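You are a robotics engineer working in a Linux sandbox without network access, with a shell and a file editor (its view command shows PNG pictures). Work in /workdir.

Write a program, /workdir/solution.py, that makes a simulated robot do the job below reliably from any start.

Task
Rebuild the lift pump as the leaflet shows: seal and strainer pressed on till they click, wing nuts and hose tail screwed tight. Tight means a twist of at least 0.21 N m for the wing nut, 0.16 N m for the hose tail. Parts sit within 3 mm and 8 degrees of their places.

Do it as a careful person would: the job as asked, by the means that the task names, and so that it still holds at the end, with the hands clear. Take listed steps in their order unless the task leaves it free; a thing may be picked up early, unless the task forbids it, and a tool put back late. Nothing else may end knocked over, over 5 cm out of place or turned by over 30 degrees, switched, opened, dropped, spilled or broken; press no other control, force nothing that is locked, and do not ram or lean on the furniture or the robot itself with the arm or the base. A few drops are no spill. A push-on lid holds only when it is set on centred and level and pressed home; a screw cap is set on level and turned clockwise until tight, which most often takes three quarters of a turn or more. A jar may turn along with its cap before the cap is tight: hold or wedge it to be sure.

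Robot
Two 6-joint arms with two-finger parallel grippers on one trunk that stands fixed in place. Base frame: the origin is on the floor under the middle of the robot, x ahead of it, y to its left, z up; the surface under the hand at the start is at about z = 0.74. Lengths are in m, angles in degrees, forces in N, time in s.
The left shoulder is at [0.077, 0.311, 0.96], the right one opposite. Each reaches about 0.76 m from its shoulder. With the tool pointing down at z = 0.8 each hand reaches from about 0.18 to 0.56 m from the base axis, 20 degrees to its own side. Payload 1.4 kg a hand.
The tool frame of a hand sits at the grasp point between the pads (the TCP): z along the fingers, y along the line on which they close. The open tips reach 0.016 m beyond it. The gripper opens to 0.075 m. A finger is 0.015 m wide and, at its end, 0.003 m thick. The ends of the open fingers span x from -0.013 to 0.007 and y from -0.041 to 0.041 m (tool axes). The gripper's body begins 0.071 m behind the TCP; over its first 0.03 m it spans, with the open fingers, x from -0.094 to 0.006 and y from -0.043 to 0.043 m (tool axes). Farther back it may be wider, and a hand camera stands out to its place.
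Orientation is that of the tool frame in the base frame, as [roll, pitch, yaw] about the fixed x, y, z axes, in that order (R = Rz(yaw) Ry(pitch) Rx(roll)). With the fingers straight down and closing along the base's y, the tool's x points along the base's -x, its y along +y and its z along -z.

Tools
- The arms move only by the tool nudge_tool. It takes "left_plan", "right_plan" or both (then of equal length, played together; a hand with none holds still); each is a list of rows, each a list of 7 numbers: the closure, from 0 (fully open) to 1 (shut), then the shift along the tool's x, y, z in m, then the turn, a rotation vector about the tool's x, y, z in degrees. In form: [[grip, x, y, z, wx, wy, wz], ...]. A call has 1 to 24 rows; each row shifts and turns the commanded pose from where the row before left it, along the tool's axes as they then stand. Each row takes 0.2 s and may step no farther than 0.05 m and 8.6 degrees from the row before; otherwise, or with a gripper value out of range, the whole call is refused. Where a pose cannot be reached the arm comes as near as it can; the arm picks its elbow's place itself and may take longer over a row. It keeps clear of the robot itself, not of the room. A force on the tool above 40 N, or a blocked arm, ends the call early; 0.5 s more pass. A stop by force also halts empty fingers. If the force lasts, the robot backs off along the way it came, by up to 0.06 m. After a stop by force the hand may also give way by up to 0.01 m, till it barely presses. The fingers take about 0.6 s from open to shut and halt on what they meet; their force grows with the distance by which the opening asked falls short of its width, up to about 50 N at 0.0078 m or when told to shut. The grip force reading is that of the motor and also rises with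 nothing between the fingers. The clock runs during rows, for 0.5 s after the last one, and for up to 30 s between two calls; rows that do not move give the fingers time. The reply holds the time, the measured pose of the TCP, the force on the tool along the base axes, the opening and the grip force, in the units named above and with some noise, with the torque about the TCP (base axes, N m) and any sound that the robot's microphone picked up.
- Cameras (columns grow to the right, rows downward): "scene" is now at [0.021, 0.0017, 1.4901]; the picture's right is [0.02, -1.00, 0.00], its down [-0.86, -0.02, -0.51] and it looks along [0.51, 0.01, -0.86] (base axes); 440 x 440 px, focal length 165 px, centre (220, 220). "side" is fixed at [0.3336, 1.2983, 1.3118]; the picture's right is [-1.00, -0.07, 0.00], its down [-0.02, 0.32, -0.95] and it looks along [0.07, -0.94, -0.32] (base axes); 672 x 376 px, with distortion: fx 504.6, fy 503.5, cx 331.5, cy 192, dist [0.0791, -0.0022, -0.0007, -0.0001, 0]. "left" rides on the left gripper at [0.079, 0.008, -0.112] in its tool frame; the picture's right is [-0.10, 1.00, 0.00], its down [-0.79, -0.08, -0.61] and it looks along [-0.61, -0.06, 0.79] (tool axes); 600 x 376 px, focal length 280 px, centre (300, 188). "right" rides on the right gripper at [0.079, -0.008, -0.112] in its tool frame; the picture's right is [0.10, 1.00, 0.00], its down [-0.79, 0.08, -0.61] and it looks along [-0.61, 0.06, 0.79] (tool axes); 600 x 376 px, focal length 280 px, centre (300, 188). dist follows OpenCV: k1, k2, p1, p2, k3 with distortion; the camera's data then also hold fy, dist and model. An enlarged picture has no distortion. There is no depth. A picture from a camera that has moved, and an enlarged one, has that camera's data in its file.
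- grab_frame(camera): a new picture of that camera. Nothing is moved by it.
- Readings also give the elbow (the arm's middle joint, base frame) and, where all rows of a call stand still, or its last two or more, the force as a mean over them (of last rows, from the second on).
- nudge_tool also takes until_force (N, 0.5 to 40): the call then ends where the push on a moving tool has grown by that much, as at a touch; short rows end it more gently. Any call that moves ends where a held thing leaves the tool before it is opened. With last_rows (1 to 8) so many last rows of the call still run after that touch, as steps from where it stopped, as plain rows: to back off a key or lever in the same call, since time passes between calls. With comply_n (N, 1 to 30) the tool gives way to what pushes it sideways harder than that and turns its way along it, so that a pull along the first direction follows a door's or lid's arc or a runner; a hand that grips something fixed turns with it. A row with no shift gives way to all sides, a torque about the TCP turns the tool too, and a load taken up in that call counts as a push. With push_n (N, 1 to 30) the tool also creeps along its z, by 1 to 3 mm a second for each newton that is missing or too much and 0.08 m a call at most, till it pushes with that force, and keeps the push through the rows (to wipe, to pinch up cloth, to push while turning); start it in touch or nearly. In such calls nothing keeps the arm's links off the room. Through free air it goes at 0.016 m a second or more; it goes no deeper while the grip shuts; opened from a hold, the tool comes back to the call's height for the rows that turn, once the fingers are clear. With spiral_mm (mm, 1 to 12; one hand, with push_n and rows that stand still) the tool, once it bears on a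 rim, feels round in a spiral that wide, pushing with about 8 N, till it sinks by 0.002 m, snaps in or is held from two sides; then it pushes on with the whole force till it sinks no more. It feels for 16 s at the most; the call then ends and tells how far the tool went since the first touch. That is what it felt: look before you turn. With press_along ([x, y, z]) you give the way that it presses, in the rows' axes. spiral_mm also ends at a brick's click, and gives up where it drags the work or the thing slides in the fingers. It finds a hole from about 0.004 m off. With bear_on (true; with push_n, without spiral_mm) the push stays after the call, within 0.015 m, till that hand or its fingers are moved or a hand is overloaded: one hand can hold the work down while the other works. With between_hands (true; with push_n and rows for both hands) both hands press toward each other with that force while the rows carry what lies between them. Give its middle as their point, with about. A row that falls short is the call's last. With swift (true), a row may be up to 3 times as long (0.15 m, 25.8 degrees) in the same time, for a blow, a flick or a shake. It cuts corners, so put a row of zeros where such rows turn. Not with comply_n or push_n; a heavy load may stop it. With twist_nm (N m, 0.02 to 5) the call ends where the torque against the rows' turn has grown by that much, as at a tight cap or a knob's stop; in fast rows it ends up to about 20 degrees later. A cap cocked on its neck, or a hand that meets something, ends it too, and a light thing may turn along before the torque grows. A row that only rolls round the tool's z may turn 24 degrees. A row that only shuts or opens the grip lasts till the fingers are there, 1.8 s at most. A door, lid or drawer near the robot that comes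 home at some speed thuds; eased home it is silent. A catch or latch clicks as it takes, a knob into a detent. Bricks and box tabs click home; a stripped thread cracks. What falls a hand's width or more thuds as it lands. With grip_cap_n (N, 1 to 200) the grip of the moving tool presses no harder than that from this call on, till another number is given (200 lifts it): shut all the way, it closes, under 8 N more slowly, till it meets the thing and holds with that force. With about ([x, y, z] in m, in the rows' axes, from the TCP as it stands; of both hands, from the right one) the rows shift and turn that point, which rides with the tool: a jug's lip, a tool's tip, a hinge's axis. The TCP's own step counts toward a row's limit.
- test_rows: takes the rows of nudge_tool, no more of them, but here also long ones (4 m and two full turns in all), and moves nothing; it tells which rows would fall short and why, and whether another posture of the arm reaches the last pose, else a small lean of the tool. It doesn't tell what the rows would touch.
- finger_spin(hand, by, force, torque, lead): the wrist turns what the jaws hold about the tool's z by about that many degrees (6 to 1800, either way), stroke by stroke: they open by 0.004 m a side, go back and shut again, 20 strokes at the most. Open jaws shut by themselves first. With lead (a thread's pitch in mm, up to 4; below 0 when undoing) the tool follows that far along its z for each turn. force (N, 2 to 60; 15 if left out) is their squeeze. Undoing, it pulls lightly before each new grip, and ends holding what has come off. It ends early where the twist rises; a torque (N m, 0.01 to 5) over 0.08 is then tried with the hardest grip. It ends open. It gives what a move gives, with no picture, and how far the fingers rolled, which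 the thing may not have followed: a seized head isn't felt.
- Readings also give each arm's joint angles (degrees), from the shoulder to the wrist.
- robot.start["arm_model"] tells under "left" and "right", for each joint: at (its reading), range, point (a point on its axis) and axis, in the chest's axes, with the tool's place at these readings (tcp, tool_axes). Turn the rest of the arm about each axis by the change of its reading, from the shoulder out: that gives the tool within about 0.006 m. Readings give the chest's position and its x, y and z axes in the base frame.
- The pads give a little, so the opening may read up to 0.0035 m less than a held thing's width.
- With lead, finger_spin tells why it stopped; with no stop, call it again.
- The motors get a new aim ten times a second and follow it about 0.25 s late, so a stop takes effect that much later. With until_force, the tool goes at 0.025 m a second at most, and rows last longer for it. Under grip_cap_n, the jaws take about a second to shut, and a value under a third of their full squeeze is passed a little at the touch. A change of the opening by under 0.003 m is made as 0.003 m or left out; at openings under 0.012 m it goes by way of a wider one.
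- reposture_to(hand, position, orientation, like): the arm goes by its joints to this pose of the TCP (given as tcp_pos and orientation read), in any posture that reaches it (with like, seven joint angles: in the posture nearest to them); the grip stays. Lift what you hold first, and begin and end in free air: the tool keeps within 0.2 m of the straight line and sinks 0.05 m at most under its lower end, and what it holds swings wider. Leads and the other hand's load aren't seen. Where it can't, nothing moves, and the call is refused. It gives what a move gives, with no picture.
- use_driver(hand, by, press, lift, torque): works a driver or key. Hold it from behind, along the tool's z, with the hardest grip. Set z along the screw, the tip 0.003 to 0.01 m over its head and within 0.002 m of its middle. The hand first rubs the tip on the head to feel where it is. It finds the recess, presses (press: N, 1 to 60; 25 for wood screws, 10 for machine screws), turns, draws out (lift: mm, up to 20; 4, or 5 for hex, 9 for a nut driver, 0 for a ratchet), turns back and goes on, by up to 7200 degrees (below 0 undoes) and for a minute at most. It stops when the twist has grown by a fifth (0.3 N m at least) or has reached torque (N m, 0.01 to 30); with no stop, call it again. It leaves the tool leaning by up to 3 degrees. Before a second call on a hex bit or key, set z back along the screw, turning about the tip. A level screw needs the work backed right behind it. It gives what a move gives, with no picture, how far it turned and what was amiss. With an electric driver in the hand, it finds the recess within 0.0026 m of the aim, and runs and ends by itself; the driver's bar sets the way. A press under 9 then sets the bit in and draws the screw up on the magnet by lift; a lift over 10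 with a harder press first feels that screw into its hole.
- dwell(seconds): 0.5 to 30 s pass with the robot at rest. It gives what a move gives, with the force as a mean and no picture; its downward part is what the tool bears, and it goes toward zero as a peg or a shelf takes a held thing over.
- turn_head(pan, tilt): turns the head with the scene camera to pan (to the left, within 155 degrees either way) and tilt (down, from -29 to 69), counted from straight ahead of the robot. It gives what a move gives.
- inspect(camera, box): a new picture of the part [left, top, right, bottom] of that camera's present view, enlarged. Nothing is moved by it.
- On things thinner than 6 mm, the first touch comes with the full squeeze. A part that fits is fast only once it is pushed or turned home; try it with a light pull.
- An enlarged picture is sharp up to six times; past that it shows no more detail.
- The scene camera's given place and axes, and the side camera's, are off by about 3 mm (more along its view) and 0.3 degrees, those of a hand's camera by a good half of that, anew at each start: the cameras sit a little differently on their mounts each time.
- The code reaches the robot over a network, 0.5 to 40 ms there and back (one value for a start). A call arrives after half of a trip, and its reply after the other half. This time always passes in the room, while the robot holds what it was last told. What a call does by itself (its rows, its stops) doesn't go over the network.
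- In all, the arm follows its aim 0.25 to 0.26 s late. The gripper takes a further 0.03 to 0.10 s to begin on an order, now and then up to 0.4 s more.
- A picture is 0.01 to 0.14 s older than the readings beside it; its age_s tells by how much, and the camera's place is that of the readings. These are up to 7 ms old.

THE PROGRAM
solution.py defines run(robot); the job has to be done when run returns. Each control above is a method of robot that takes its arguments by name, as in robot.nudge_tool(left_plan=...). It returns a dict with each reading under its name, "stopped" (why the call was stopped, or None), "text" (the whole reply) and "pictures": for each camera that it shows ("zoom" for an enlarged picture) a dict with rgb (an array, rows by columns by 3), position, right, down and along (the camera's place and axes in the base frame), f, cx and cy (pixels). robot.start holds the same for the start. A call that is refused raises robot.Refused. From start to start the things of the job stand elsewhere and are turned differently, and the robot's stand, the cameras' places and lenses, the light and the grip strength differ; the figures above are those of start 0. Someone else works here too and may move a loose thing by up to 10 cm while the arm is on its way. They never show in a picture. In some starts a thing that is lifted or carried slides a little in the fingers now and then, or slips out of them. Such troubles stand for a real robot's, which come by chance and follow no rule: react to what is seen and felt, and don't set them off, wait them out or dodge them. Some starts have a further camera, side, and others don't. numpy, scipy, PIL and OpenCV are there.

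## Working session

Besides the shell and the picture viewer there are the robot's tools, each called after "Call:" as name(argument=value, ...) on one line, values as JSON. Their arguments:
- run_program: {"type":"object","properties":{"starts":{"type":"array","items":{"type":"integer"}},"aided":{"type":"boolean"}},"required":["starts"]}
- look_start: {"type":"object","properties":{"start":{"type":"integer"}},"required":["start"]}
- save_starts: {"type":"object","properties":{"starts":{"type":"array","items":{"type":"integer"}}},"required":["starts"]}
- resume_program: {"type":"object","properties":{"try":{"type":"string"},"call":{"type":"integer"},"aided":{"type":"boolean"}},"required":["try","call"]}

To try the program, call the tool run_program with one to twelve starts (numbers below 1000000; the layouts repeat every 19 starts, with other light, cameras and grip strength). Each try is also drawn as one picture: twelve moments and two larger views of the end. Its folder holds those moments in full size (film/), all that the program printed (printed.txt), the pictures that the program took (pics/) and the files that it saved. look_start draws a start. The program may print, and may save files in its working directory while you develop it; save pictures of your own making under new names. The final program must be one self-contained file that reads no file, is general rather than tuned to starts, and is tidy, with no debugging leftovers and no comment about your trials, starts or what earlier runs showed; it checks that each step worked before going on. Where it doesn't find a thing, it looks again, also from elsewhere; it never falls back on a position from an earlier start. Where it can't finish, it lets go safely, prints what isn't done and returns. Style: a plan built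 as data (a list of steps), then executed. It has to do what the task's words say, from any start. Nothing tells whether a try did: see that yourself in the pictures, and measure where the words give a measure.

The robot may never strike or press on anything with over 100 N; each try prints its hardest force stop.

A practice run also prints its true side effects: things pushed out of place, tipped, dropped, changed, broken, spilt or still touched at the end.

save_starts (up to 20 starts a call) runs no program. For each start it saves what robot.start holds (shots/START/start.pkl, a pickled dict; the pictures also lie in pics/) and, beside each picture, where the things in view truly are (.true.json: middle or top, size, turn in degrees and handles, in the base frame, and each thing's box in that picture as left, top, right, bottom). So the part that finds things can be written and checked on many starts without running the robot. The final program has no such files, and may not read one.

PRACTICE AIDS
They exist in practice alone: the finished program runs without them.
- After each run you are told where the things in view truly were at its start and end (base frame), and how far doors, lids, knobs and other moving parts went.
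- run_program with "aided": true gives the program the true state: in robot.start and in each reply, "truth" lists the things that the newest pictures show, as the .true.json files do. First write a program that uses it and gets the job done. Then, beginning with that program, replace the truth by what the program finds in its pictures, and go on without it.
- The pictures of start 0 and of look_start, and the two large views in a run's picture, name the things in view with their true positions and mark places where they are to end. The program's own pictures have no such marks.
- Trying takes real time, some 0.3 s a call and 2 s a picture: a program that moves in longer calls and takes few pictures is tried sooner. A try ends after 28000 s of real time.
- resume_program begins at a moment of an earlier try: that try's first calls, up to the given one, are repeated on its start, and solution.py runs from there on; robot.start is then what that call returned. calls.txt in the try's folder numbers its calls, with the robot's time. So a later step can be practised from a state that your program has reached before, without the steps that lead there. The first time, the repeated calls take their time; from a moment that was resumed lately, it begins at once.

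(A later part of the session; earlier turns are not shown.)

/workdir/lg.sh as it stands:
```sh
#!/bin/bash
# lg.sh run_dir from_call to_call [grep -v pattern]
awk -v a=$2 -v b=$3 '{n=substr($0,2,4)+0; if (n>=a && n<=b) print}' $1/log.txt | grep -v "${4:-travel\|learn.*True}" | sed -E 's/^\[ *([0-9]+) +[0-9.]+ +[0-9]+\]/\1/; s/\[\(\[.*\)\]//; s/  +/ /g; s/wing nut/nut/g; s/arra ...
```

View /workdir/pics/m.png

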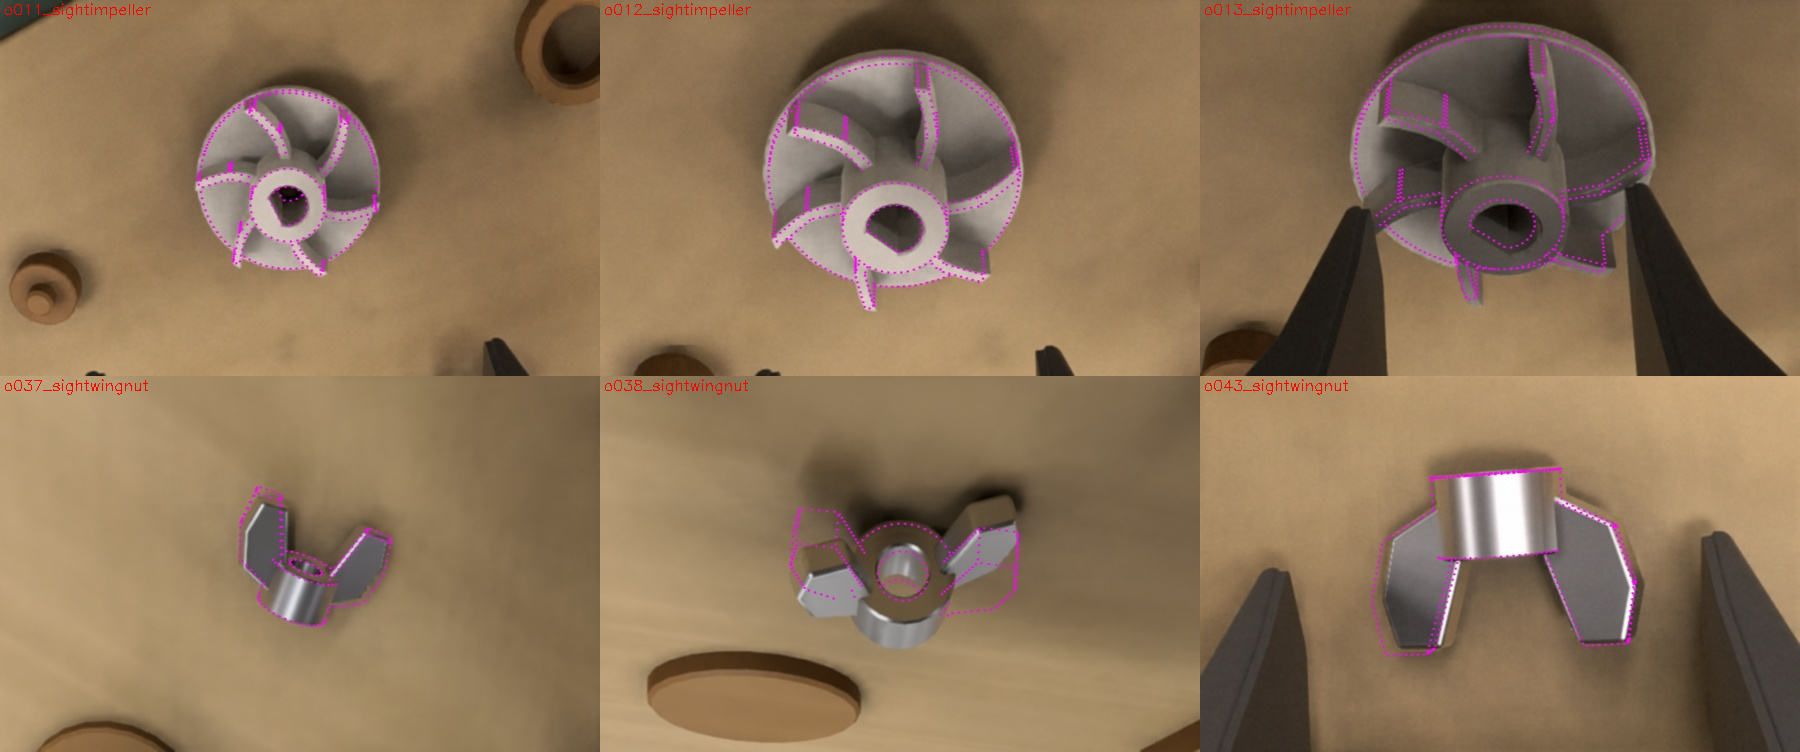

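```bash
cd /workdir; grep -n "!!\|heard" runs/028_start1/log.txt runs/028_start11/log.txt runs/028_start17/log.txt | grep -v "torque grew" | sed 's/runs.028_//; s/log.txt:[0-9]*://' | cut -c1-150; ./lg.sh runs/028_start1 95 135 | cut -c1-170; echo; ./lg.sh runs/028_start1 235 381 | cut -c1-170 | head -60
```

```text
start1/[  73   93.2  147]        <nudge_tool {}> heard: snap
start1/[ 131  154.3  254]   !! press Trouble the fingertips do not reach the impeller
start1/[ 373  461.9 1085]     !! run Stopped stopped in row 1 (left hand): the held thing left the tool; the commanded pose is now the measured one
start1/[ 376  464.2 1091]  !! recover Trouble a pose is out of reach
start1/[ 378  465.8 1097]  !! recover Trouble a pose is out of reach
start11/[  78  103.9  165]        <nudge_tool {}> heard: snap
start11/[ 214  243.8  371]  !! carry_out Trouble the wing nut is not where it was
start11/[ 649  895.0 1859]     !! run Stopped stopped in row 1 (left hand): the held thing left the tool; the commanded pose is now the measured one
start11/[ 715  970.4 1987]        <nudge_tool {}> heard: snap
start11/[ 751 1010.3 2044]  !! carry_out Trouble the poppet is not home
start17/[  79  104.2  157]        <nudge_tool {}> heard: snap
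start17/[ 236  262.4  392]  !! carry_out Trouble the wing nut is not where it was
start17/[ 364  466.2  915]  !! carry_out Trouble the wing nut is not where it was
start17/[ 454  636.2 1233]    !! run Stopped stopped in row 14 (left hand): the held thing left the tool; the commanded pose is now the measured one
start17/[ 628  843.1 1540]     !! run Stopped stopped in row 14 (left hand): the held thing left the tool; the commanded pose is now the measured one
start17/[ 801 1109.8 2023]        <nudge_tool {}> heard: snap
95 held True impeller 0.44 [ 0.07 0.1 -0.4 -0.2 -0.43 0.92] open 14.3 world impeller mid [497. 67.4 862.3] tilt 1 yaw -1 o016
98 held True impeller 0.46 [ 0.1 0.06 -0.27 -0.01 -0.07 0.39] open 14.3 world impeller mid [495.8 66.1 847.7] tilt 0 yaw -0 o017
101 settle [-0.67 1.59 -2.37 0.26 0.32 -0.09] tries 3
102 feel_in True [ 0.36 0.83 -0.04] calls 1 F [0.8, -0.6, 1.2]
107 on seat impeller True 0.46 [-0.26 0.09 11.16 -2.82 0.97 -0.96] 6] yaw -22 tilt 19 side -0 o018
107 PRESS 27
109 grip left 9.0 -> 8.6
111 settle [-0.16 -0.07 -1.28 -0.21 0.31 0. ] tries 1
112 feel_in True [ 0.65 0.23 -1.2 ] calls 1 F [1.3, -0.9, 1.7]
121 pressed 
123 on seat impeller True 0.23 [-0. 0.01 6.03 -0.47 -1.91 -0.42] 8] yaw -28 tilt 19 side -1 o019
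123 PRESS 31
125 grip left 9.0 -> 8.0
127 settle [-0. 0.37 1.01 -0.05 0.14 -0.01] tries 1
131 feel_in False [ 2.93 -2.49 0.42] calls 4 F [0.7, 0.4, -0.1]
131 !! press Trouble the fingertips do not reach the impeller
131 RECOVER
135 STEP 1 impeller again 1

238 sight True nut mid [394. 5.3 763.6] tilt 1 yaw 112 moved [-5.95 5.41 0.06 -0.02 -0.63 88.68] ['0.07/0.33/0.13', '0.36/0.39/0.40'] o040
238 choose ('left', 'p [389.3 3.4 774.4] yaw 22 tilt 21 side 0', 'w 29/45', ([-2, 0, 9]), 'direct', '', 'c3 0.1s')
242 sight False nut mid [394. 5.3 763.6] tilt 1 yaw 112 moved [0. 0. 0. 0. 0. 0.] ['0.33/0.31/0.34'] o041
243 sight True nut mid [393.4 5.4 763.5] tilt 0 yaw 112 moved [-0.74 -0.1 -0.04 -0.71 0.72 -0.2 ] ['0.38/0.31/0.37', '0.39/0.31/0.39'] o042
243 choose ('left', 'p [388.8 3.6 774.4] yaw 22 tilt 20 side -0', 'w 29/45', ([-2, 0, 9]), 'direct', '', 'c3 0.1s')
243 TAKE nut mid [393.4 5.4 763.5] tilt 0 yaw 112
246 sight False nut mid [393.4 5.4 763.5] tilt 0 yaw 112 moved [0. 0. 0. 0. 0. 0.] ['0.41/0.23/0.36'] o043
247 grip left 0.0 -> 28.6
249 held True nut 0.51 [-2.13 -0.12 1.01 -0.85 -1.23 -2.53] open 28.6 world nut mid [393.2 7.1 801.2] tilt 1 yaw -66 o044
249 PUT ON
252 held True nut 0.53 [ 0.24 0.01 -0.27 0.18 0.4 -0.09] open 28.6 world nut mid [496.4 26. 869.7] tilt 1 yaw -50 o046
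255 held True nut 0.47 [-0.35 -0.06 0.52 0.77 -0.31 1.7 ] open 28.6 world nut mid [498.5 25.4 854.5] tilt 0 yaw -51 o047
256 settle [-0.08 -0.06 0.62 0.26 0.11 0.04] tries 1
257 feel_in True [ 0.82 0.4 -1.43] calls 1 F [3.6, -2.6, 1.3]
258 started p [491.6 17.8 858.4] yaw 37 tilt 19 side 0 -> p [499.9 28.1 857.9] yaw -108 tilt 19 side 0 z 83.0
262 on seat nut True 0.43 [ -0.45 0.16 7.46 -0.6 -1.05 163.02] 2] yaw -107 tilt 19 side 0 o049
262 SCREW
267 on seat nut True 0.44 [ -0.06 0.07 6.26 -1.51 -0.91 162.73] 9.3] yaw 47 tilt 30 side 0 o050
271 on seat nut True 0.42 [-0.02 0.09 6.01 0.73 -0.13 51.5 ] .4] yaw 48 tilt 30 side -0 o051
275 on seat nut True 0.38 [-0.06 0.12 5.45 0.24 -0.17 73.81] 0.8] yaw 48 tilt 30 side 0 o052
279 on seat nut True 0.46 [ -0.15 0.04 5.39 -0.31 -0.99 141.98] . ] yaw 48 tilt 30 side -0 o053
283 on seat nut True 0.45 [ -0.02 0.07 4.84 -1.46 -0.99 162.75] .2] yaw 48 tilt 30 side -0 o054
287 on seat nut True 0.35 [-0.06 0.13 4.58 0.97 0.19 49. ] 8. ] yaw 48 tilt 30 side 0 o055
291 on seat nut True 0.41 [-0.06 0.02 4.93 0.15 -0.63 86.08] .6] yaw 48 tilt 30 side -0 o056
295 on seat nut True 0.48 [ -0.03 0.04 3.88 -0.9 -0.68 144.76] 6.9] yaw 48 tilt 30 side 1 o057
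299 on seat nut True 0.47 [ 0.03 0.02 3.48 -1.27 -0.94 162.76] 7.8] yaw 48 tilt 30 side 0 o058
303 on seat nut True 0.46 [ 0.14 -0.08 3.16 0.88 -0.13 51.19] 7.9] yaw 48 tilt 30 side 0 o059
307 on seat nut True 0.40 [ 0.03 -0.02 2.61 0.59 -0.39 74.52] .7] yaw 48 tilt 30 side -0 o060
311 on seat nut True 0.46 [ -0.12 0.07 2.44 -0.84 -0.74 144.88] . ] yaw 48 tilt 30 side -0 o061
315 on seat nut True 0.43 [ 0. 0.09 2.01 -1.44 -1.04 162.75] .3] yaw 47 tilt 30 side -0 o062
319 on seat nut True 0.43 [ 0.04 0.02 1.63 0.61 -0.01 51.38] 4.8] yaw 48 tilt 30 side 0 o063
321 lag -0.25 twist 0.07 open 12.6
321 tighten False
324 on seat nut True 0.39 [-0.07 0.08 1.27 1.07 -1.47 71.74] . ] yaw 48 tilt 30 side -0 o064
326 lag -0.11 twist 0.10 open 28.1
326 tighten False
329 on seat nut True 0.45 [ 0.03 -0.1 0.79 -0.79 -0.81 145.49] .8] yaw 47 tilt 30 side -0 o065
331 <nudge_tool {'twist_nm': 0.15, 'swift': True}> stopped in row 3 (left hand): the torque grew by the amount asked; the commanded pose is now the measured one
331 !! run Stopped stopped in row 3 (left hand): the torque grew by the amount asked; the commanded pose is now the measured one
332 lag 1.28 twist 0.29 open 28.3
333 lag 1.63 twist 0.21 open 28.3
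334 lag 1.79 twist 0.36 open 28.3
335 lag 2.31 twist 0.18 open 28.3
336 lag 2.31 twist 0.25 open 28.3
337 lag 2.05 twist 0.23 open 28.3
338 lag 1.54 twist 0.20 open 28.1
339 lag 0.26 twist 0.08 open 2.7
340 lag 0.55 twist 0.06 open 2.7
341 lag 0.65 twist 0.09 open 2.7
342 lag 0.47 twist 0.08 open 2.7
343 lag 0.50 twist 0.06 open 2.7
344 lag 0.71 twist 0.08 open 2.7
345 lag 0.62 twist 0.06 open 2.7
346 lag 0.75 twist 0.02 open 2.7
347 lag 0.65 twist 0.05 open 2.7
348 lag 0.57 twist 0.08 open 2.7
349 lag 0.79 twist 0.09 open 2.7
350 lag 0.63 twist 0.07 open 2.7
351 lag 0.73 twist 0.15 open 2.7
352 lag 0.99 twist 0.17 open 2.7
```

```bash
cd /workdir; ls; wc -l dev/*.py | tail -60; cat build.sh
```

```text
a.txt
all_truth.txt
b.txt
boards.pkl
build.sh
cal8.pkl
cal8b.pkl
calviews.pkl
cols.pkl
dev
dq_left.pkl
dq_right.pkl
hcols.pkl
lg.sh
old
par.pkl
parts_T.pkl
pics
runs
shots
solution.py
start0
statesa.pkl
statesb.pkl
sum44.py
t40.py
t41.py
t42.py
t43.py
t44.py
tcn.pkl
   216 dev/arm.py
   101 dev/base0.py
     9 dev/dog.py
    14 dev/e1.py
    10 dev/e2.py
    31 dev/e3.py
    30 dev/e4.py
    54 dev/e5.py
    52 dev/e6.py
   180 dev/find.py
     2 dev/full.py
   241 dev/geo.py
   117 dev/harness.py
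   547 dev/job.py
    77 dev/kin.py
    67 dev/kin_old.py
    42 dev/m_parts.py
    29 dev/m_pump.py
   170 dev/models.py
    14 dev/mont.py
    70 dev/off.py
    67 dev/off_old.py
   285 dev/plan.py
    14 dev/sc.py
     9 dev/truth.py
   188 dev/vis.py
   133 dev/vis_old.py
   143 dev/vis_v2.py
     7 dev/vw.py
    35 dev/x1.py
    13 dev/x10.py
    75 dev/x11.py
    23 dev/x12.py
    71 dev/x2.py
    41 dev/x3.py
    35 dev/x4.py
    15 dev/x5.py
    30 dev/x6.py
    32 dev/x7.py
    52 dev/x8.py
    70 dev/x9.py
    68 dev/xlib.py
  3479 total
#!/bin/bash
# usage: build.sh experiment [checkpoint.pkl]  (dev build with harness);  build.sh final
cd /workdir/dev
if [ "$1" = final ]; then cat head.py geo.py vis.py kin.py models.py arm.py plan.py find.py job.py > ../solution.py; else
cat geo.py vis.py kin.py models.py arm.py plan.py find.py job.py truth.py dog.py harness.py > ../solution.py
if [ -n "$2" ]; then python3 - <<PY >> ../solution.py
import base64,zlib,sys
sys.path.insert(0,'/workdir/dev')
from off import *
b=open('/workdir/$2','rb').read(); print('BLOB = %r' % base64.b64encode(zlib.compress(b)))
print('resume at call', loads(b)['calls'], file=sys.stderr)
PY
else echo "BLOB = None" >> ../solution.py; fi
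cat $1.py >> ../solution.py; fi
python3 -c "import ast;ast.parse(open('/workdir/solution.py').read())"
```

```bash
cd /workdir; cat dev/job.py
```

```text
# ---------------------------------------------------------------- the plan

# Heights of the part's foot over the board: where it first meets the pump (entry), below which it is surely on
# (caught), where the hand lets go (release) and where it ends (seat). press: the fingertips' opening to press it
# home with; click: it has to click; twist: the torque to screw it tight with, about twice the least that is asked.
Step = collections.namedtuple('Step', 'part place entry caught release seat press click twist', defaults=(0, False, 0))

PLAN = [
    Step(SEAL, (0, 0), 79, 76, 61, 56.4, press=12, click=True),
    Step(IMPELLER, (0, 0), 79, 76.5, 73, 64.7, press=9),
    Step(GASKET, (0, 0), STUD_TOP, 81, 69, 66.2),
    Step(COVER, (0, 0), STUD_TOP, 81, 71, 70),
    *[Step(NUT, polar(STUD_CIRCLE, a)[:2], STUD_TOP, 84.8, 83.5, 76.5, twist=0.42) for a in STUDS],
    Step(STRAINER, (0, 0), 93.5, 90.5, 85.5, 83.5, press=8, click=True),
    Step(POPPET, OUTLET, 84.1, 80, 66, 60),
    Step(TAIL, OUTLET, 98, 83.4, 82, 76.4, twist=0.35),
]

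TRIES = 8
TURNING_OPENING = 42


# ---------------------------------------------------------------- moving and looking

class Crew:
    """Both arms and the cameras at the bench."""

    def __init__(self, robot):
        self.robot, self.arms = robot, [Arm(robot, hand) for hand in ('left', 'right')]
        self.bench = self.scene_fix = self.scene_eye = None
        self.todo, self.runners_up = list(PLAN), []

    def balls(self, arm):
        balls = hand_balls(round(arm.opening))
        if arm.held:
            points = apply(arm.held.T, arm.held.part.points[::5])
            balls = np.vstack([balls, np.c_[points, np.zeros(len(points))]])
        return balls

    def parking(self, arm):
        side = np.sign(arm.chain.base[1, 3])
        return tool_pose((290, side * 370, 985), side * 17, 15)

    def is_parked(self, arm):
        return norm(gap(arm.tool(), self.parking(arm))) < 30

    def park(self, *arms):
        for arm in arms:
            if not self.is_parked(arm):
                self.swing(arm, self.parking(arm))

    def swing(self, arm, T):
        """Take the hand to T through free air; the turret arrives slowly, for it has play."""
        arm.regain()
        goal = arm.joints(T)
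        short = np.eye(6)[0] * np.clip(goal[0] - arm.q[0], -1, 1)
        way = self.bench.route(arm, goal - short, self.balls(arm)) if self.bench else [goal - short]
        arm.follow([*way, goal - short, goal - short / 2, goal])

    def travel(self, arm, T):
        self.park(*[other for other in self.arms if other is not arm])
        try:
            self.swing(arm, T)
        except Trouble:
            self.bench.mishaps.append(T)
            raise

    def rise(self, arm, opening=None):
        """Go straight up, letting go first if an opening is given."""
        if opening:
            arm.grip(opening)
            arm.held = None
        arm.regain()
        arm.glide(shifted(arm.tool(), (HOVER - 5) * EZ))

    def occluders(self, arm):
        """What may hide things from the arm's camera."""
        tool = arm.tool()
        others = [(hand_shape(arm.opening), tool), (STAND, np.eye(4))]
        others += [(thing.part.shape, thing.T) for thing in self.bench.built]
        return others + ([(arm.held.part.shape, tool @ arm.held.T)] if arm.held else [])

    def sight_kit(self, arm, wide=False):
        """Correct the arm's idea of its place by a look at the pump, and if wide at the whole board."""
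        pump = apply(self.bench.board, 45 * EZ)
        pictures = [arm.look()] if wide else []
        if not wide or pictures[0].contains(pump, 30):
            pictures.append(arm.look(pump, 75))
        return arm.learn(pictures, KIT, self.bench.board, arm.camera, self.occluders(arm))

    def viewpoint(self, arm, point, yaw, tilt, distance):
        """The tool pose from which the camera sees point just beyond the fingertips."""
        camera = tool_pose((0, 0, 0), yaw, tilt) @ arm.lens
        return tool_pose(point - distance * camera[:3, :3] @ unit(np.array([0, -0.33, 1])) - camera[:3, 3], yaw, tilt)

    def calibrate(self, arm):
        """Learn where the arm's camera and fingers truly are, from the fingers and the pump as it sees them."""
        target = apply(self.bench.board, 50 * EZ)
        ahead = bearing(target - arm.chain.base[:3, 3])
        side, good = np.sign(arm.chain.base[1, 3]), 0
        for turn, tilt, distance in [(0, 15, 270), (-50, 30, 240), (0, 45, 260), (55, 15, 230), (-85, -5, 240),
                                     (20, 30, 250), (-25, 20, 250)]:
            T = self.viewpoint(arm, target, ahead + side * turn, tilt, distance)
            if arm.chain.leeway(arm.rough_joints(T)) < 2 or self.bench.clearance(self.balls(arm), T) < 20:
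                continue
            self.travel(arm, T)
            if not good:
                arm.learn([arm.look(apply(arm.tool(), (0, 0, 2)), 36)], open_fingers(), np.eye(4), arm.mount)
            good += self.sight_kit(arm, wide=True)
            if good == 4:
                break
        if good < 3:
            raise Trouble('the %s camera does not find the pump' % arm.hand)
        arm.wood = wood_colour(arm.look(), self.bench.board, self.occluders(arm))

    def go_and_see(self, points):
        """Bring a hand's camera to where it has a clear view of the points; that arm."""
        bench, point, points = self.bench, points.mean(0), points[::len(points) // 40 + 1]
        blocks = [(BOARD, bench.board), (PUMP, bench.board), (STAND, np.eye(4))]
        blocks += [(thing.part.shape, thing.T) for thing in bench.built]
        views = [(arm, self.viewpoint(arm, point, bearing(point - arm.chain.base[:3, 3]) + turn, tilt, 215))
                 for arm in self.arms for turn in range(-100, 101, 25) for tilt in range(-20, 51, 10)]
        costs = np.array([bench.effort(arm, T) + tool_tilt(T) / 15 + self.is_parked(arm) for arm, T in views])
        for k, in cheapest(costs):
            arm, T = views[k]
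            hidden = [shape.hides(points, (T @ arm.lens)[:3, 3], at) for shape, at in blocks]
            costs[k] += 15 * np.any(hidden, 0).mean()
        for k, in cheapest(costs):
            arm, T = views[k]
            if bench.clearance(hand_balls(FULL_OPENING), T) > 15:
                if arm.opening < FULL_OPENING - 20:
                    arm.grip(FULL_OPENING)
                self.travel(arm, T)
                return arm
        raise Trouble('there is no view of that place')

    def survey(self):
        """Find the kit, the clutter and the parts that are still loose with the scene camera."""
        self.park(*self.arms)
        picture, bench = overview(self.robot), self.bench
        if bench:
            picture.at = self.scene_fix @ picture.at
        others = [(thing.part.shape, thing.T) for thing in bench.built] if bench else []
        seen = find_board(picture, others)
        board = pose((*seen[:2, 3], BOARD_TOP)) @ spin(bearing(seen[:3, 0]))
        if not bench:
            bench, self.scene_fix = Bench(board), board @ inv(seen)
            picture.at = self.scene_fix @ picture.at
        elif norm(gap(bench.board, board) * (1, 1, 0, 0, 0, 4)) > 2.5:
            bench.move_board(board)
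        picture.wood = wood_colour(picture, bench.board)
        bench.map_table(picture)
        others += [(PUMP, bench.board), (STAND, np.eye(4))]
        self.bench, self.scene_eye, bench.loose, self.runners_up = bench, picture.at[:3, 3], [], []
        for part in PARTS:
            count = sum(step.part is part for step in self.todo)
            if count:
                pixels = blobs(bench, picture, part, others)[:count + 2]
                found = [Thing(part, sighting.T) for sighting in spot(bench, picture, part, others, pixels)]
                bench.loose += found[:count]
                self.runners_up += found[count:]
                others += [(part.shape, thing.T) for thing in found[:count]]

    def sight(self, arm, thing, reach, anyhow=False):
        """Find a loose thing anew within reach of its place: lying much as it did, or else anyhow."""
        bench, part = self.bench, thing.part
        picture, others = arm.look(thing.middle, part.radius + reach), self.occluders(arm) + [(PUMP, bench.board)]
        found = [identify(bench, picture, part, [thing.T], min(reach, 10), others)]
        if anyhow:
            pixels = sorted(blobs(bench, picture, part, others)[:3], key=lambda uv: norm(uv - picture.project(thing.middle)))
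            found += spot(bench, picture, part, others, pixels[:1])
        best = max(found, key=lambda sighting: sighting.score)
        if best.share < 0.2 or best.merit < 0.7:
            return False
        thing.T = read_marks(picture, part, best.T) if anyhow else best.T
        return True

    def sight_held(self, arm, slack=1.0):
        """Measure how the held part sits between the fingers, slack scaling how far it may have slid; whether it is seen."""
        held = arm.held
        if arm.opening < 3:
            raise Trouble('the %s is not in the hand' % held.part.name)
        picture = arm.look(apply(arm.tool(), held.middle), held.part.radius + 8).but(at=arm.mount())
        spot, lever = held.grasp.spot, np.eye(6)
        lever[:3, 3:] = np.radians(np.cross(np.eye(3), held.T[:3, 3] - spot)).T
        for slack in (slack, 4):
            doubt = spread((slack, 0.5, slack), (2, 3 * slack, 2)) + spread(0, (0, 0, 3 * slack), held.T[:3, :3])
            swings = np.arange(-2, 3) * 3 * slack if held.part.period > 15 else [0]
            guesses = [turned(held.T, spot, held.T[:3, 2] * a + EY * b) for a in swings for b in np.arange(-1, 2) * 4 * slack]
            result = trace(picture, held.part, guesses, 2 * slack, lever @ doubt @ lever.T, [(hand_shape(arm.opening), np.eye(4))])
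            if result.share > 0.3:
                held.T = result.T
                return True
        return False

    def nooks(self):
        """Spots that cover the table for a search by hand, first those where the scene camera sees least."""
        bench = self.bench
        spots = grid(range(185, 700, 120), range(-350, 351, 140), [TABLE_TOP + 7]).reshape(-1, 3)
        P = bench.MAP[::2, ::2].reshape(-1, 3)
        P = P[bench.on_table(P) & (bench.from_clutter(P) > 0) & (P[:, 0] > 160)]
        P[:, 2] = bench.ground(P) + 5
        unseen = KIT.hides(P, self.scene_eye, bench.board) | STAND.hides(P, self.scene_eye)
        owner = norm(P[:, None] - spots).argmin(1)
        order = np.argsort(-np.bincount(owner, unseen + 0.001, len(spots)))
        return [P[(owner == k) & (unseen | ~unseen[owner == k].any())] for k in order if (owner == k).any()]

    def candidates(self, part):
        """Things that may be the part: those known, those in a new overview, then those that a hand's camera turns up."""
        bench = self.bench
        yield from [thing for thing in bench.loose if thing.part is part]
        self.survey()
        yield from [thing for thing in bench.loose + self.runners_up if thing.part is part]
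        for points in self.nooks():
            arm = self.go_and_see(points)
            picture = arm.look(points.mean(0), 110)
            others = self.occluders(arm) + [(PUMP, bench.board)] + [(thing.part.shape, thing.T) for thing in bench.loose]
            for sighting in spot(bench, picture, part, others, blobs(bench, picture, part, others)[:2]):
                if sighting.merit > 0.6:
                    yield Thing(part, sighting.T)

    def locate(self, part):
        """A loose part of that kind, seen from close by."""
        bench = self.bench
        for thing in self.candidates(part):
            bench.loose = [other for other in bench.loose if other is not thing]
            arm = self.go_and_see(apply(thing.T, part.points) + 2 * EZ)
            self.sight_kit(arm, wide=True)
            if self.sight(arm, thing, 20, anyhow=True):
                bench.loose = [thing] + [other for other in bench.loose if norm(other.middle - thing.middle) > 12]
                return thing
        raise Trouble('no %s is to be found' % part.name)


# ---------------------------------------------------------------- the assembly

class Job(Crew):
    def seat(self, step, height=None):
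        return self.bench.board @ pose((*step.place, height or step.seat))

    def errand(self):
        """What the planner needs to know of the present step."""
        step = self.todo[0]
        return self.bench, self.arms, self.seat(step, step.release), bool(step.twist)

    def reach_for(self, thing):
        """Bring an open hand over the thing, ready for the Move that is returned."""
        move = next_move(*self.errand(), thing)
        for _ in range(4):
            if not move:
                raise Trouble('the %s cannot be got at' % thing.part.name)
            move.arm.grip(move.opening)
            self.travel(move.arm, shifted(move.start, HOVER * EZ))
            if not self.sight(move.arm, thing, 8) and not self.sight(move.arm, thing, 20, anyhow=True):
                self.bench.mishaps.append(move.start)
                raise Trouble('the %s is not where it was' % thing.part.name)
            old, move = move, next_move(*self.errand(), thing, near=move.start)
            if move and move.arm is old.arm and norm(gap(old.start, move.start)) < 20:
                if abs(move.opening - old.opening) > 2:
                    move.arm.grip(move.opening)
                return move
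        raise Trouble('the place of the %s stays in doubt' % thing.part.name)

    def take(self, thing, move):
        """Grip the thing from the hover above it and lift it; whether it is seen to sit well in the hand."""
        arm, grasp, planned = move.arm, move.grasp, thing.middle
        arm.glide(shifted(move.start, 22 * EZ))
        arm.glide(move.start, step=8)
        self.sight(arm, thing, 4)
        start = shifted(move.start, np.clip(thing.middle - planned, -4, 4))
        if norm(gap(arm.tool(), start)[:3]) > 1.5:
            arm.glide(start)
        arm.grip(0)
        self.bench.mishaps.append(start)
        if arm.opening < 3:
            raise Trouble('the fingers missed the %s' % thing.part.name)
        arm.held = Thing(thing.part, inv(grasp.T), grasp)
        self.bench.loose.remove(thing)
        self.rise(arm)
        if not self.sight_held(arm, 2) or not -6 < arm.opening - grasp.width < 4:
            return False
        self.bench.mishaps.pop()
        return True

    def set_down(self, arm):
        """Put what the arm holds on a free spot."""
        held, T = arm.held, set_down_pose(self.bench, arm, functools.partial(choose, *self.errand(), tries=200))
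        self.travel(arm, shifted(T, 25 * EZ))
        self.sight_kit(arm, wide=True)
        arm.glide(T, step=6)
        arm.lower(2)
        self.bench.loose.insert(0, Thing(held.part, held.part.settled(T @ held.T)))
        self.rise(arm, min(held.grasp.width + 16, FULL_OPENING))

    def fitting_pose(self, arm, step, like=None):
        """The tool pose at which the held part is on its place, to be let go: one near like, or the best; or None."""
        held, seat = arm.held, self.seat(step, step.release)
        spins = np.array([spin(a) for a in range(0, 360, 2)]) if step.twist or held.part.period == 15 else held.part.spins
        T = seat @ spins @ inv(held.T)
        if like is not None:
            return T[turn_between(T, like).argmin()]
        opening = release_opening(held.grasp)
        if step.twist:
            low, high = free_turn(self.bench, arm, seat, inv(held.T), opening)
            return seat @ spin(high - 5) @ inv(held.T) if high - low > 60 else None
        for k in cheapest(self.bench.effort(arm, T)):
            if self.bench.clearance(hand_balls(opening), T[k]) > -1:
                return T[k]

    def feel_in(self, arm, T):
        """Lower the tool past T, stirring it if it is held up on a rim; whether it got there."""
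        arm.lower(arm.tool()[2, 3] - T[2, 3] + 3.5)
        for radius in (4, 6, 8):
            if arm.tool()[2, 3] < T[2, 3]:
                break
            ring = [polar(radius, a, -4) for a in range(0, 451, 45)]
            arm.run([arm.joints(shifted(T, d)) for d in [*ring, -5 * EZ]])
        return arm.tool()[2, 3] < T[2, 3]

    def put_on(self, arm, step):
        """Put the held part on its place and let go; False if it is held so that it cannot go there."""
        def at(height):
            return shifted(T, (height - step.release) * EZ)

        for _ in range(4):
            T = self.fitting_pose(arm, step)
            if T is None:
                return False
            self.travel(arm, at(step.entry + 22))
            for height in (step.entry + 9, step.entry + 3):
                self.sight_kit(arm)
                if not self.sight_held(arm):
                    raise Trouble('the %s sits oddly in the hand' % step.part.name)
                T = self.fitting_pose(arm, step, like=T)
                (arm.glide if height > step.entry + 5 else arm.settle)(at(height))
            if self.feel_in(arm, at(step.caught)):
                break
            arm.glide(at(step.entry + 22))
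        else:
            raise Trouble('the %s does not go on' % step.part.name)
        if step.twist:
            self.start_thread(arm, step, T)
        else:
            arm.lower(arm.tool(arm.aim)[2, 3] - T[2, 3] + 3)
        self.rise(arm, release_opening(arm.held.grasp))
        return True

    def start_thread(self, arm, step, T):
        """Turn the held part on as far as the wrist goes, bearing on it lightly."""
        seat = self.seat(step, step.release)
        low, _ = free_turn(self.bench, arm, seat, inv(seat) @ T, release_opening(arm.held.grasp))
        sweep = (-low) % 360
        path = [arm.joints(turned(T, seat[:3, 3], -a * EZ)) for a in np.linspace(0, sweep, int(sweep / 12) + 2)[1:]]
        arm.run(arm.ahead(path + arm.lead(-2.5 * EZ)), 2)

    def find_on_seat(self, arm, step):
        """The step's part as the arm's camera sees it on its place, home or not; None if it is not there."""
        part, heights = step.part, np.linspace(step.seat, step.caught, int((step.caught - step.seat) / 6) + 2)
        self.sight_kit(arm)
        picture = arm.look(apply(self.seat(step, heights.mean()), part.middle), part.radius + 14)
        guesses = [self.seat(step, z) @ spin(a) for z in heights for a in (range(0, 180, 10) if part is NUT else [0])]
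        others = self.occluders(arm) + [(PUMP, self.bench.board)]
        result = trace(picture, part, guesses, 4, spread((0.4, 0.4, 4), (2, 2, 8)), others)
        off = gap(self.seat(step), result.T)
        if result.share > 0.22 and norm(off[:2]) < 2.5 and angle_between(result.T[:3, 2], EZ) < 12:
            return Thing(part, result.T)

    def height(self, thing):
        return thing.T[2, 3] - BOARD_TOP

    def has_clicked(self):
        return any(sound in arm.heard for arm in self.arms for sound in ('snap', 'click'))

    def press(self, step, thing, most):
        """Press the part home with two fingertips, ever harder, till it clicks or with the force most."""
        bench, top = self.bench, apply(self.seat(step), 2 * step.part.middle)
        ways = [(arm, tool_pose(top, bearing(top - arm.chain.base[:3, 3]) + turn, tilt) @ pose((-5.5, 0, -16)))
                for arm in self.arms for turn in range(-60, 61, 15) for tilt in range(15, 46, 5)]
        costs = np.array([bench.effort(arm, T) + self.is_parked(arm) for arm, T in ways])
        free = [ways[k] for k, in cheapest(costs, 60) if bench.clearance(hand_balls(step.press), ways[k][1]) > 1]
        if not free:
            raise Trouble('there is no room to press the %s' % step.part.name)
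        (arm, T), touch = free[0], self.height(thing) - step.seat
        clear = max(touch, step.entry + BOARD_TOP - top[2])
        self.travel(arm, shifted(T, (clear + 20) * EZ))
        arm.grip(step.press)
        self.sight_kit(arm)
        arm.settle(shifted(T, (clear + 3) * EZ))
        if not self.feel_in(arm, shifted(T, max(touch + 2, clear - 3) * EZ)):
            raise Trouble('the fingertips do not reach the %s' % step.part.name)
        arm.lower(arm.tool(arm.aim)[2, 3] - T[2, 3] - touch + 5)
        try:
            for force in range(most % 5 + 5, most + 1, 5):
                arm.run([arm.q + arm.lead(-force * EZ)], 0.4)
                if step.click and self.has_clicked():
                    break
        except Stopped:
            pass
        arm.run([arm.q], 0.5)
        self.rise(arm)
        arm.grip(FULL_OPENING - 15)
        return arm

    def screw(self, step, thing):
        """Turn the part tight, stroke by stroke, looking at it before each."""
        seat, ways = self.seat(step), []
        for arm in self.arms:
            for tilt in range(10, 46, 5):
                hold = tool_pose(7.5 * EZ, 0, tilt) @ pose((-3.5, 0, -13))
                low, high = free_turn(self.bench, arm, shifted(seat, 3 * EZ), hold, TURNING_OPENING)
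                ways.append((min(high - low, 215) - abs(tilt - 17) - 15 * self.is_parked(arm), arm, hold, low, high))
        _, arm, hold, low, high = max(ways, key=lambda way: way[0])
        if high - low < 70:
            raise Trouble('there is no room to turn the %s' % step.part.name)

        def tool(yaw, lift=0.0):
            return shifted(seat, (rest + lift) * EZ) @ spin(yaw) @ hold

        def arc(start, end, lift=0.0):
            return [arm.joints(tool(yaw, lift)) for yaw in np.linspace(start, end, int(abs(end - start) / 20) + 2)[1:]]

        rest = least = self.height(thing) - step.seat
        arm.grip(TURNING_OPENING)
        self.travel(arm, tool(high, 30))
        arm.glide(tool(high, 3))
        idle = 0
        while idle < 8:
            thing = self.find_on_seat(arm, step)
            if not thing:
                raise Trouble('the %s is not on its thread' % step.part.name)
            rest = self.height(thing) - step.seat
            idle, least = (0, rest) if rest < least - 0.5 else (idle + 1, least)
            wings = bearing((inv(seat) @ thing.T)[:3, 0])
            start = min(high, high - (high - wings + 15) % 90 + 30) if step.part is NUT else high
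            grip = [*arc(high, start), arm.joints(tool(start)), 0]
            turn = list(arc(start, low) + arm.lead(-(2.5 if rest > step.release - step.seat - 1.5 else 0.5) * EZ))
            if rest > 1.9:
                arm.run(arm.ahead(grip + turn), 3, squeeze=30)
            else:
                arm.run(arm.ahead(grip), 3, squeeze=HARD)
                if self.tighten(arm, step, turn):
                    self.rise(arm, TURNING_OPENING)
                    return arm
            arm.follow([TURNING_OPENING, arm.joints(tool(low, 3)), *arc(low, high, 3)], 3)
        raise Trouble('the %s does not screw down' % step.part.name)

    def tighten(self, arm, step, turn):
        """Make the turn till the twist rises, then in small steps till the wrist bears the step's twist; whether it did."""
        try:
            arm.run(arm.ahead(turn), 2, twist_nm=0.15)
            return False
        except Stopped as stop:
            if 'torque' not in str(stop):
                raise
        T, axis, tight = arm.tool(), self.seat(step)[:3, 3], False
        for angle in np.arange(3, turn_between(T, arm.tool(turn[-1])) + 5, 3.5):
            arm.run([arm.joints(turned(T, axis, -angle * EZ))])
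            wound = np.radians((arm.aim - arm.q)[5] - 0.7) * STIFFNESS[5]
            tight = min(wound, arm.twist + 0.1) >= step.twist
            if tight:
                break
        arm.run([arm.q])
        arm.grip(TURNING_OPENING)
        arm.regain()
        return tight

    def bring(self, step):
        """Fetch the step's part, turning it upright on the way if need be, and put it on its place; the arm that did."""
        for _ in range(7):
            thing = self.locate(step.part)
            move = self.reach_for(thing)
            if self.take(thing, move) and move.direct and self.put_on(move.arm, step):
                return move.arm
            self.set_down(move.arm)
        raise Trouble('the %s does not come into a good grip' % step.part.name)

    def carry_out(self, step, again):
        """One step of the plan; again means that its part may be on its place already."""
        part, thing = step.part, None
        if again:
            arm = self.go_and_see(apply(self.seat(step, step.caught), part.points))
            thing = self.find_on_seat(arm, step)
        if not thing:
            for arm in self.arms:
                arm.heard = ''
            arm = self.bring(step)
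            thing = self.find_on_seat(arm, step)
        if thing and step.twist:
            thing = self.find_on_seat(self.screw(step, thing), step)
        for most in (27, 31, 34) if step.press else ():
            if thing and (self.height(thing) > step.seat + 1.5 or step.click and not self.has_clicked()):
                thing = self.find_on_seat(self.press(step, thing, most), step)
        if not thing or self.height(thing) > step.seat + 2.2:
            raise Trouble('the %s is not home' % part.name)
        self.bench.built.append(thing)
        self.todo.pop(0)

    def get_ready(self, again):
        """Find everything and calibrate both arms; again means with the head turned otherwise."""
        self.bench = None
        self.robot.turn_head(pan=(0, 6, -6)[again % 3], tilt=(60, 55, 65)[again % 3])
        self.survey()
        for arm in self.arms:
            self.calibrate(arm)

    def recover(self):
        """Free both hands, whatever they were at, and park them."""
        for arm in self.arms:
            if self.is_parked(arm) and not arm.held:
                continue
            arm.run([arm.q], 0.5)
            if not arm.held or arm.opening < 3:
                arm.held = None
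                arm.grip(min(max(arm.opening + 12, 30), FULL_OPENING))
            if self.bench and self.bench.clearance(self.balls(arm), arm.tool()) < 15:
                self.rise(arm)
            if arm.held:
                self.set_down(arm)
            self.park(arm)

    def persist(self, action):
        """Try an action, which is told how often it has failed, till it succeeds; whether it did."""
        for failures in range(TRIES):
            try:
                if failures:
                    self.recover()
                action(failures)
                return True
            except (Trouble, self.robot.Refused) as trouble:
                print('Trouble:', trouble)
        return False

    def work(self):
        going = self.persist(self.get_ready)
        while going and self.todo:
            going = self.persist(functools.partial(self.carry_out, self.todo[0]))
        self.persist(lambda failures: self.recover())
        if self.todo:
            print('Not done:', ', '.join(step.part.name for step in self.todo))
        else:
            print('The pump is rebuilt.')


def run(robot):
    Job(robot).work()
```

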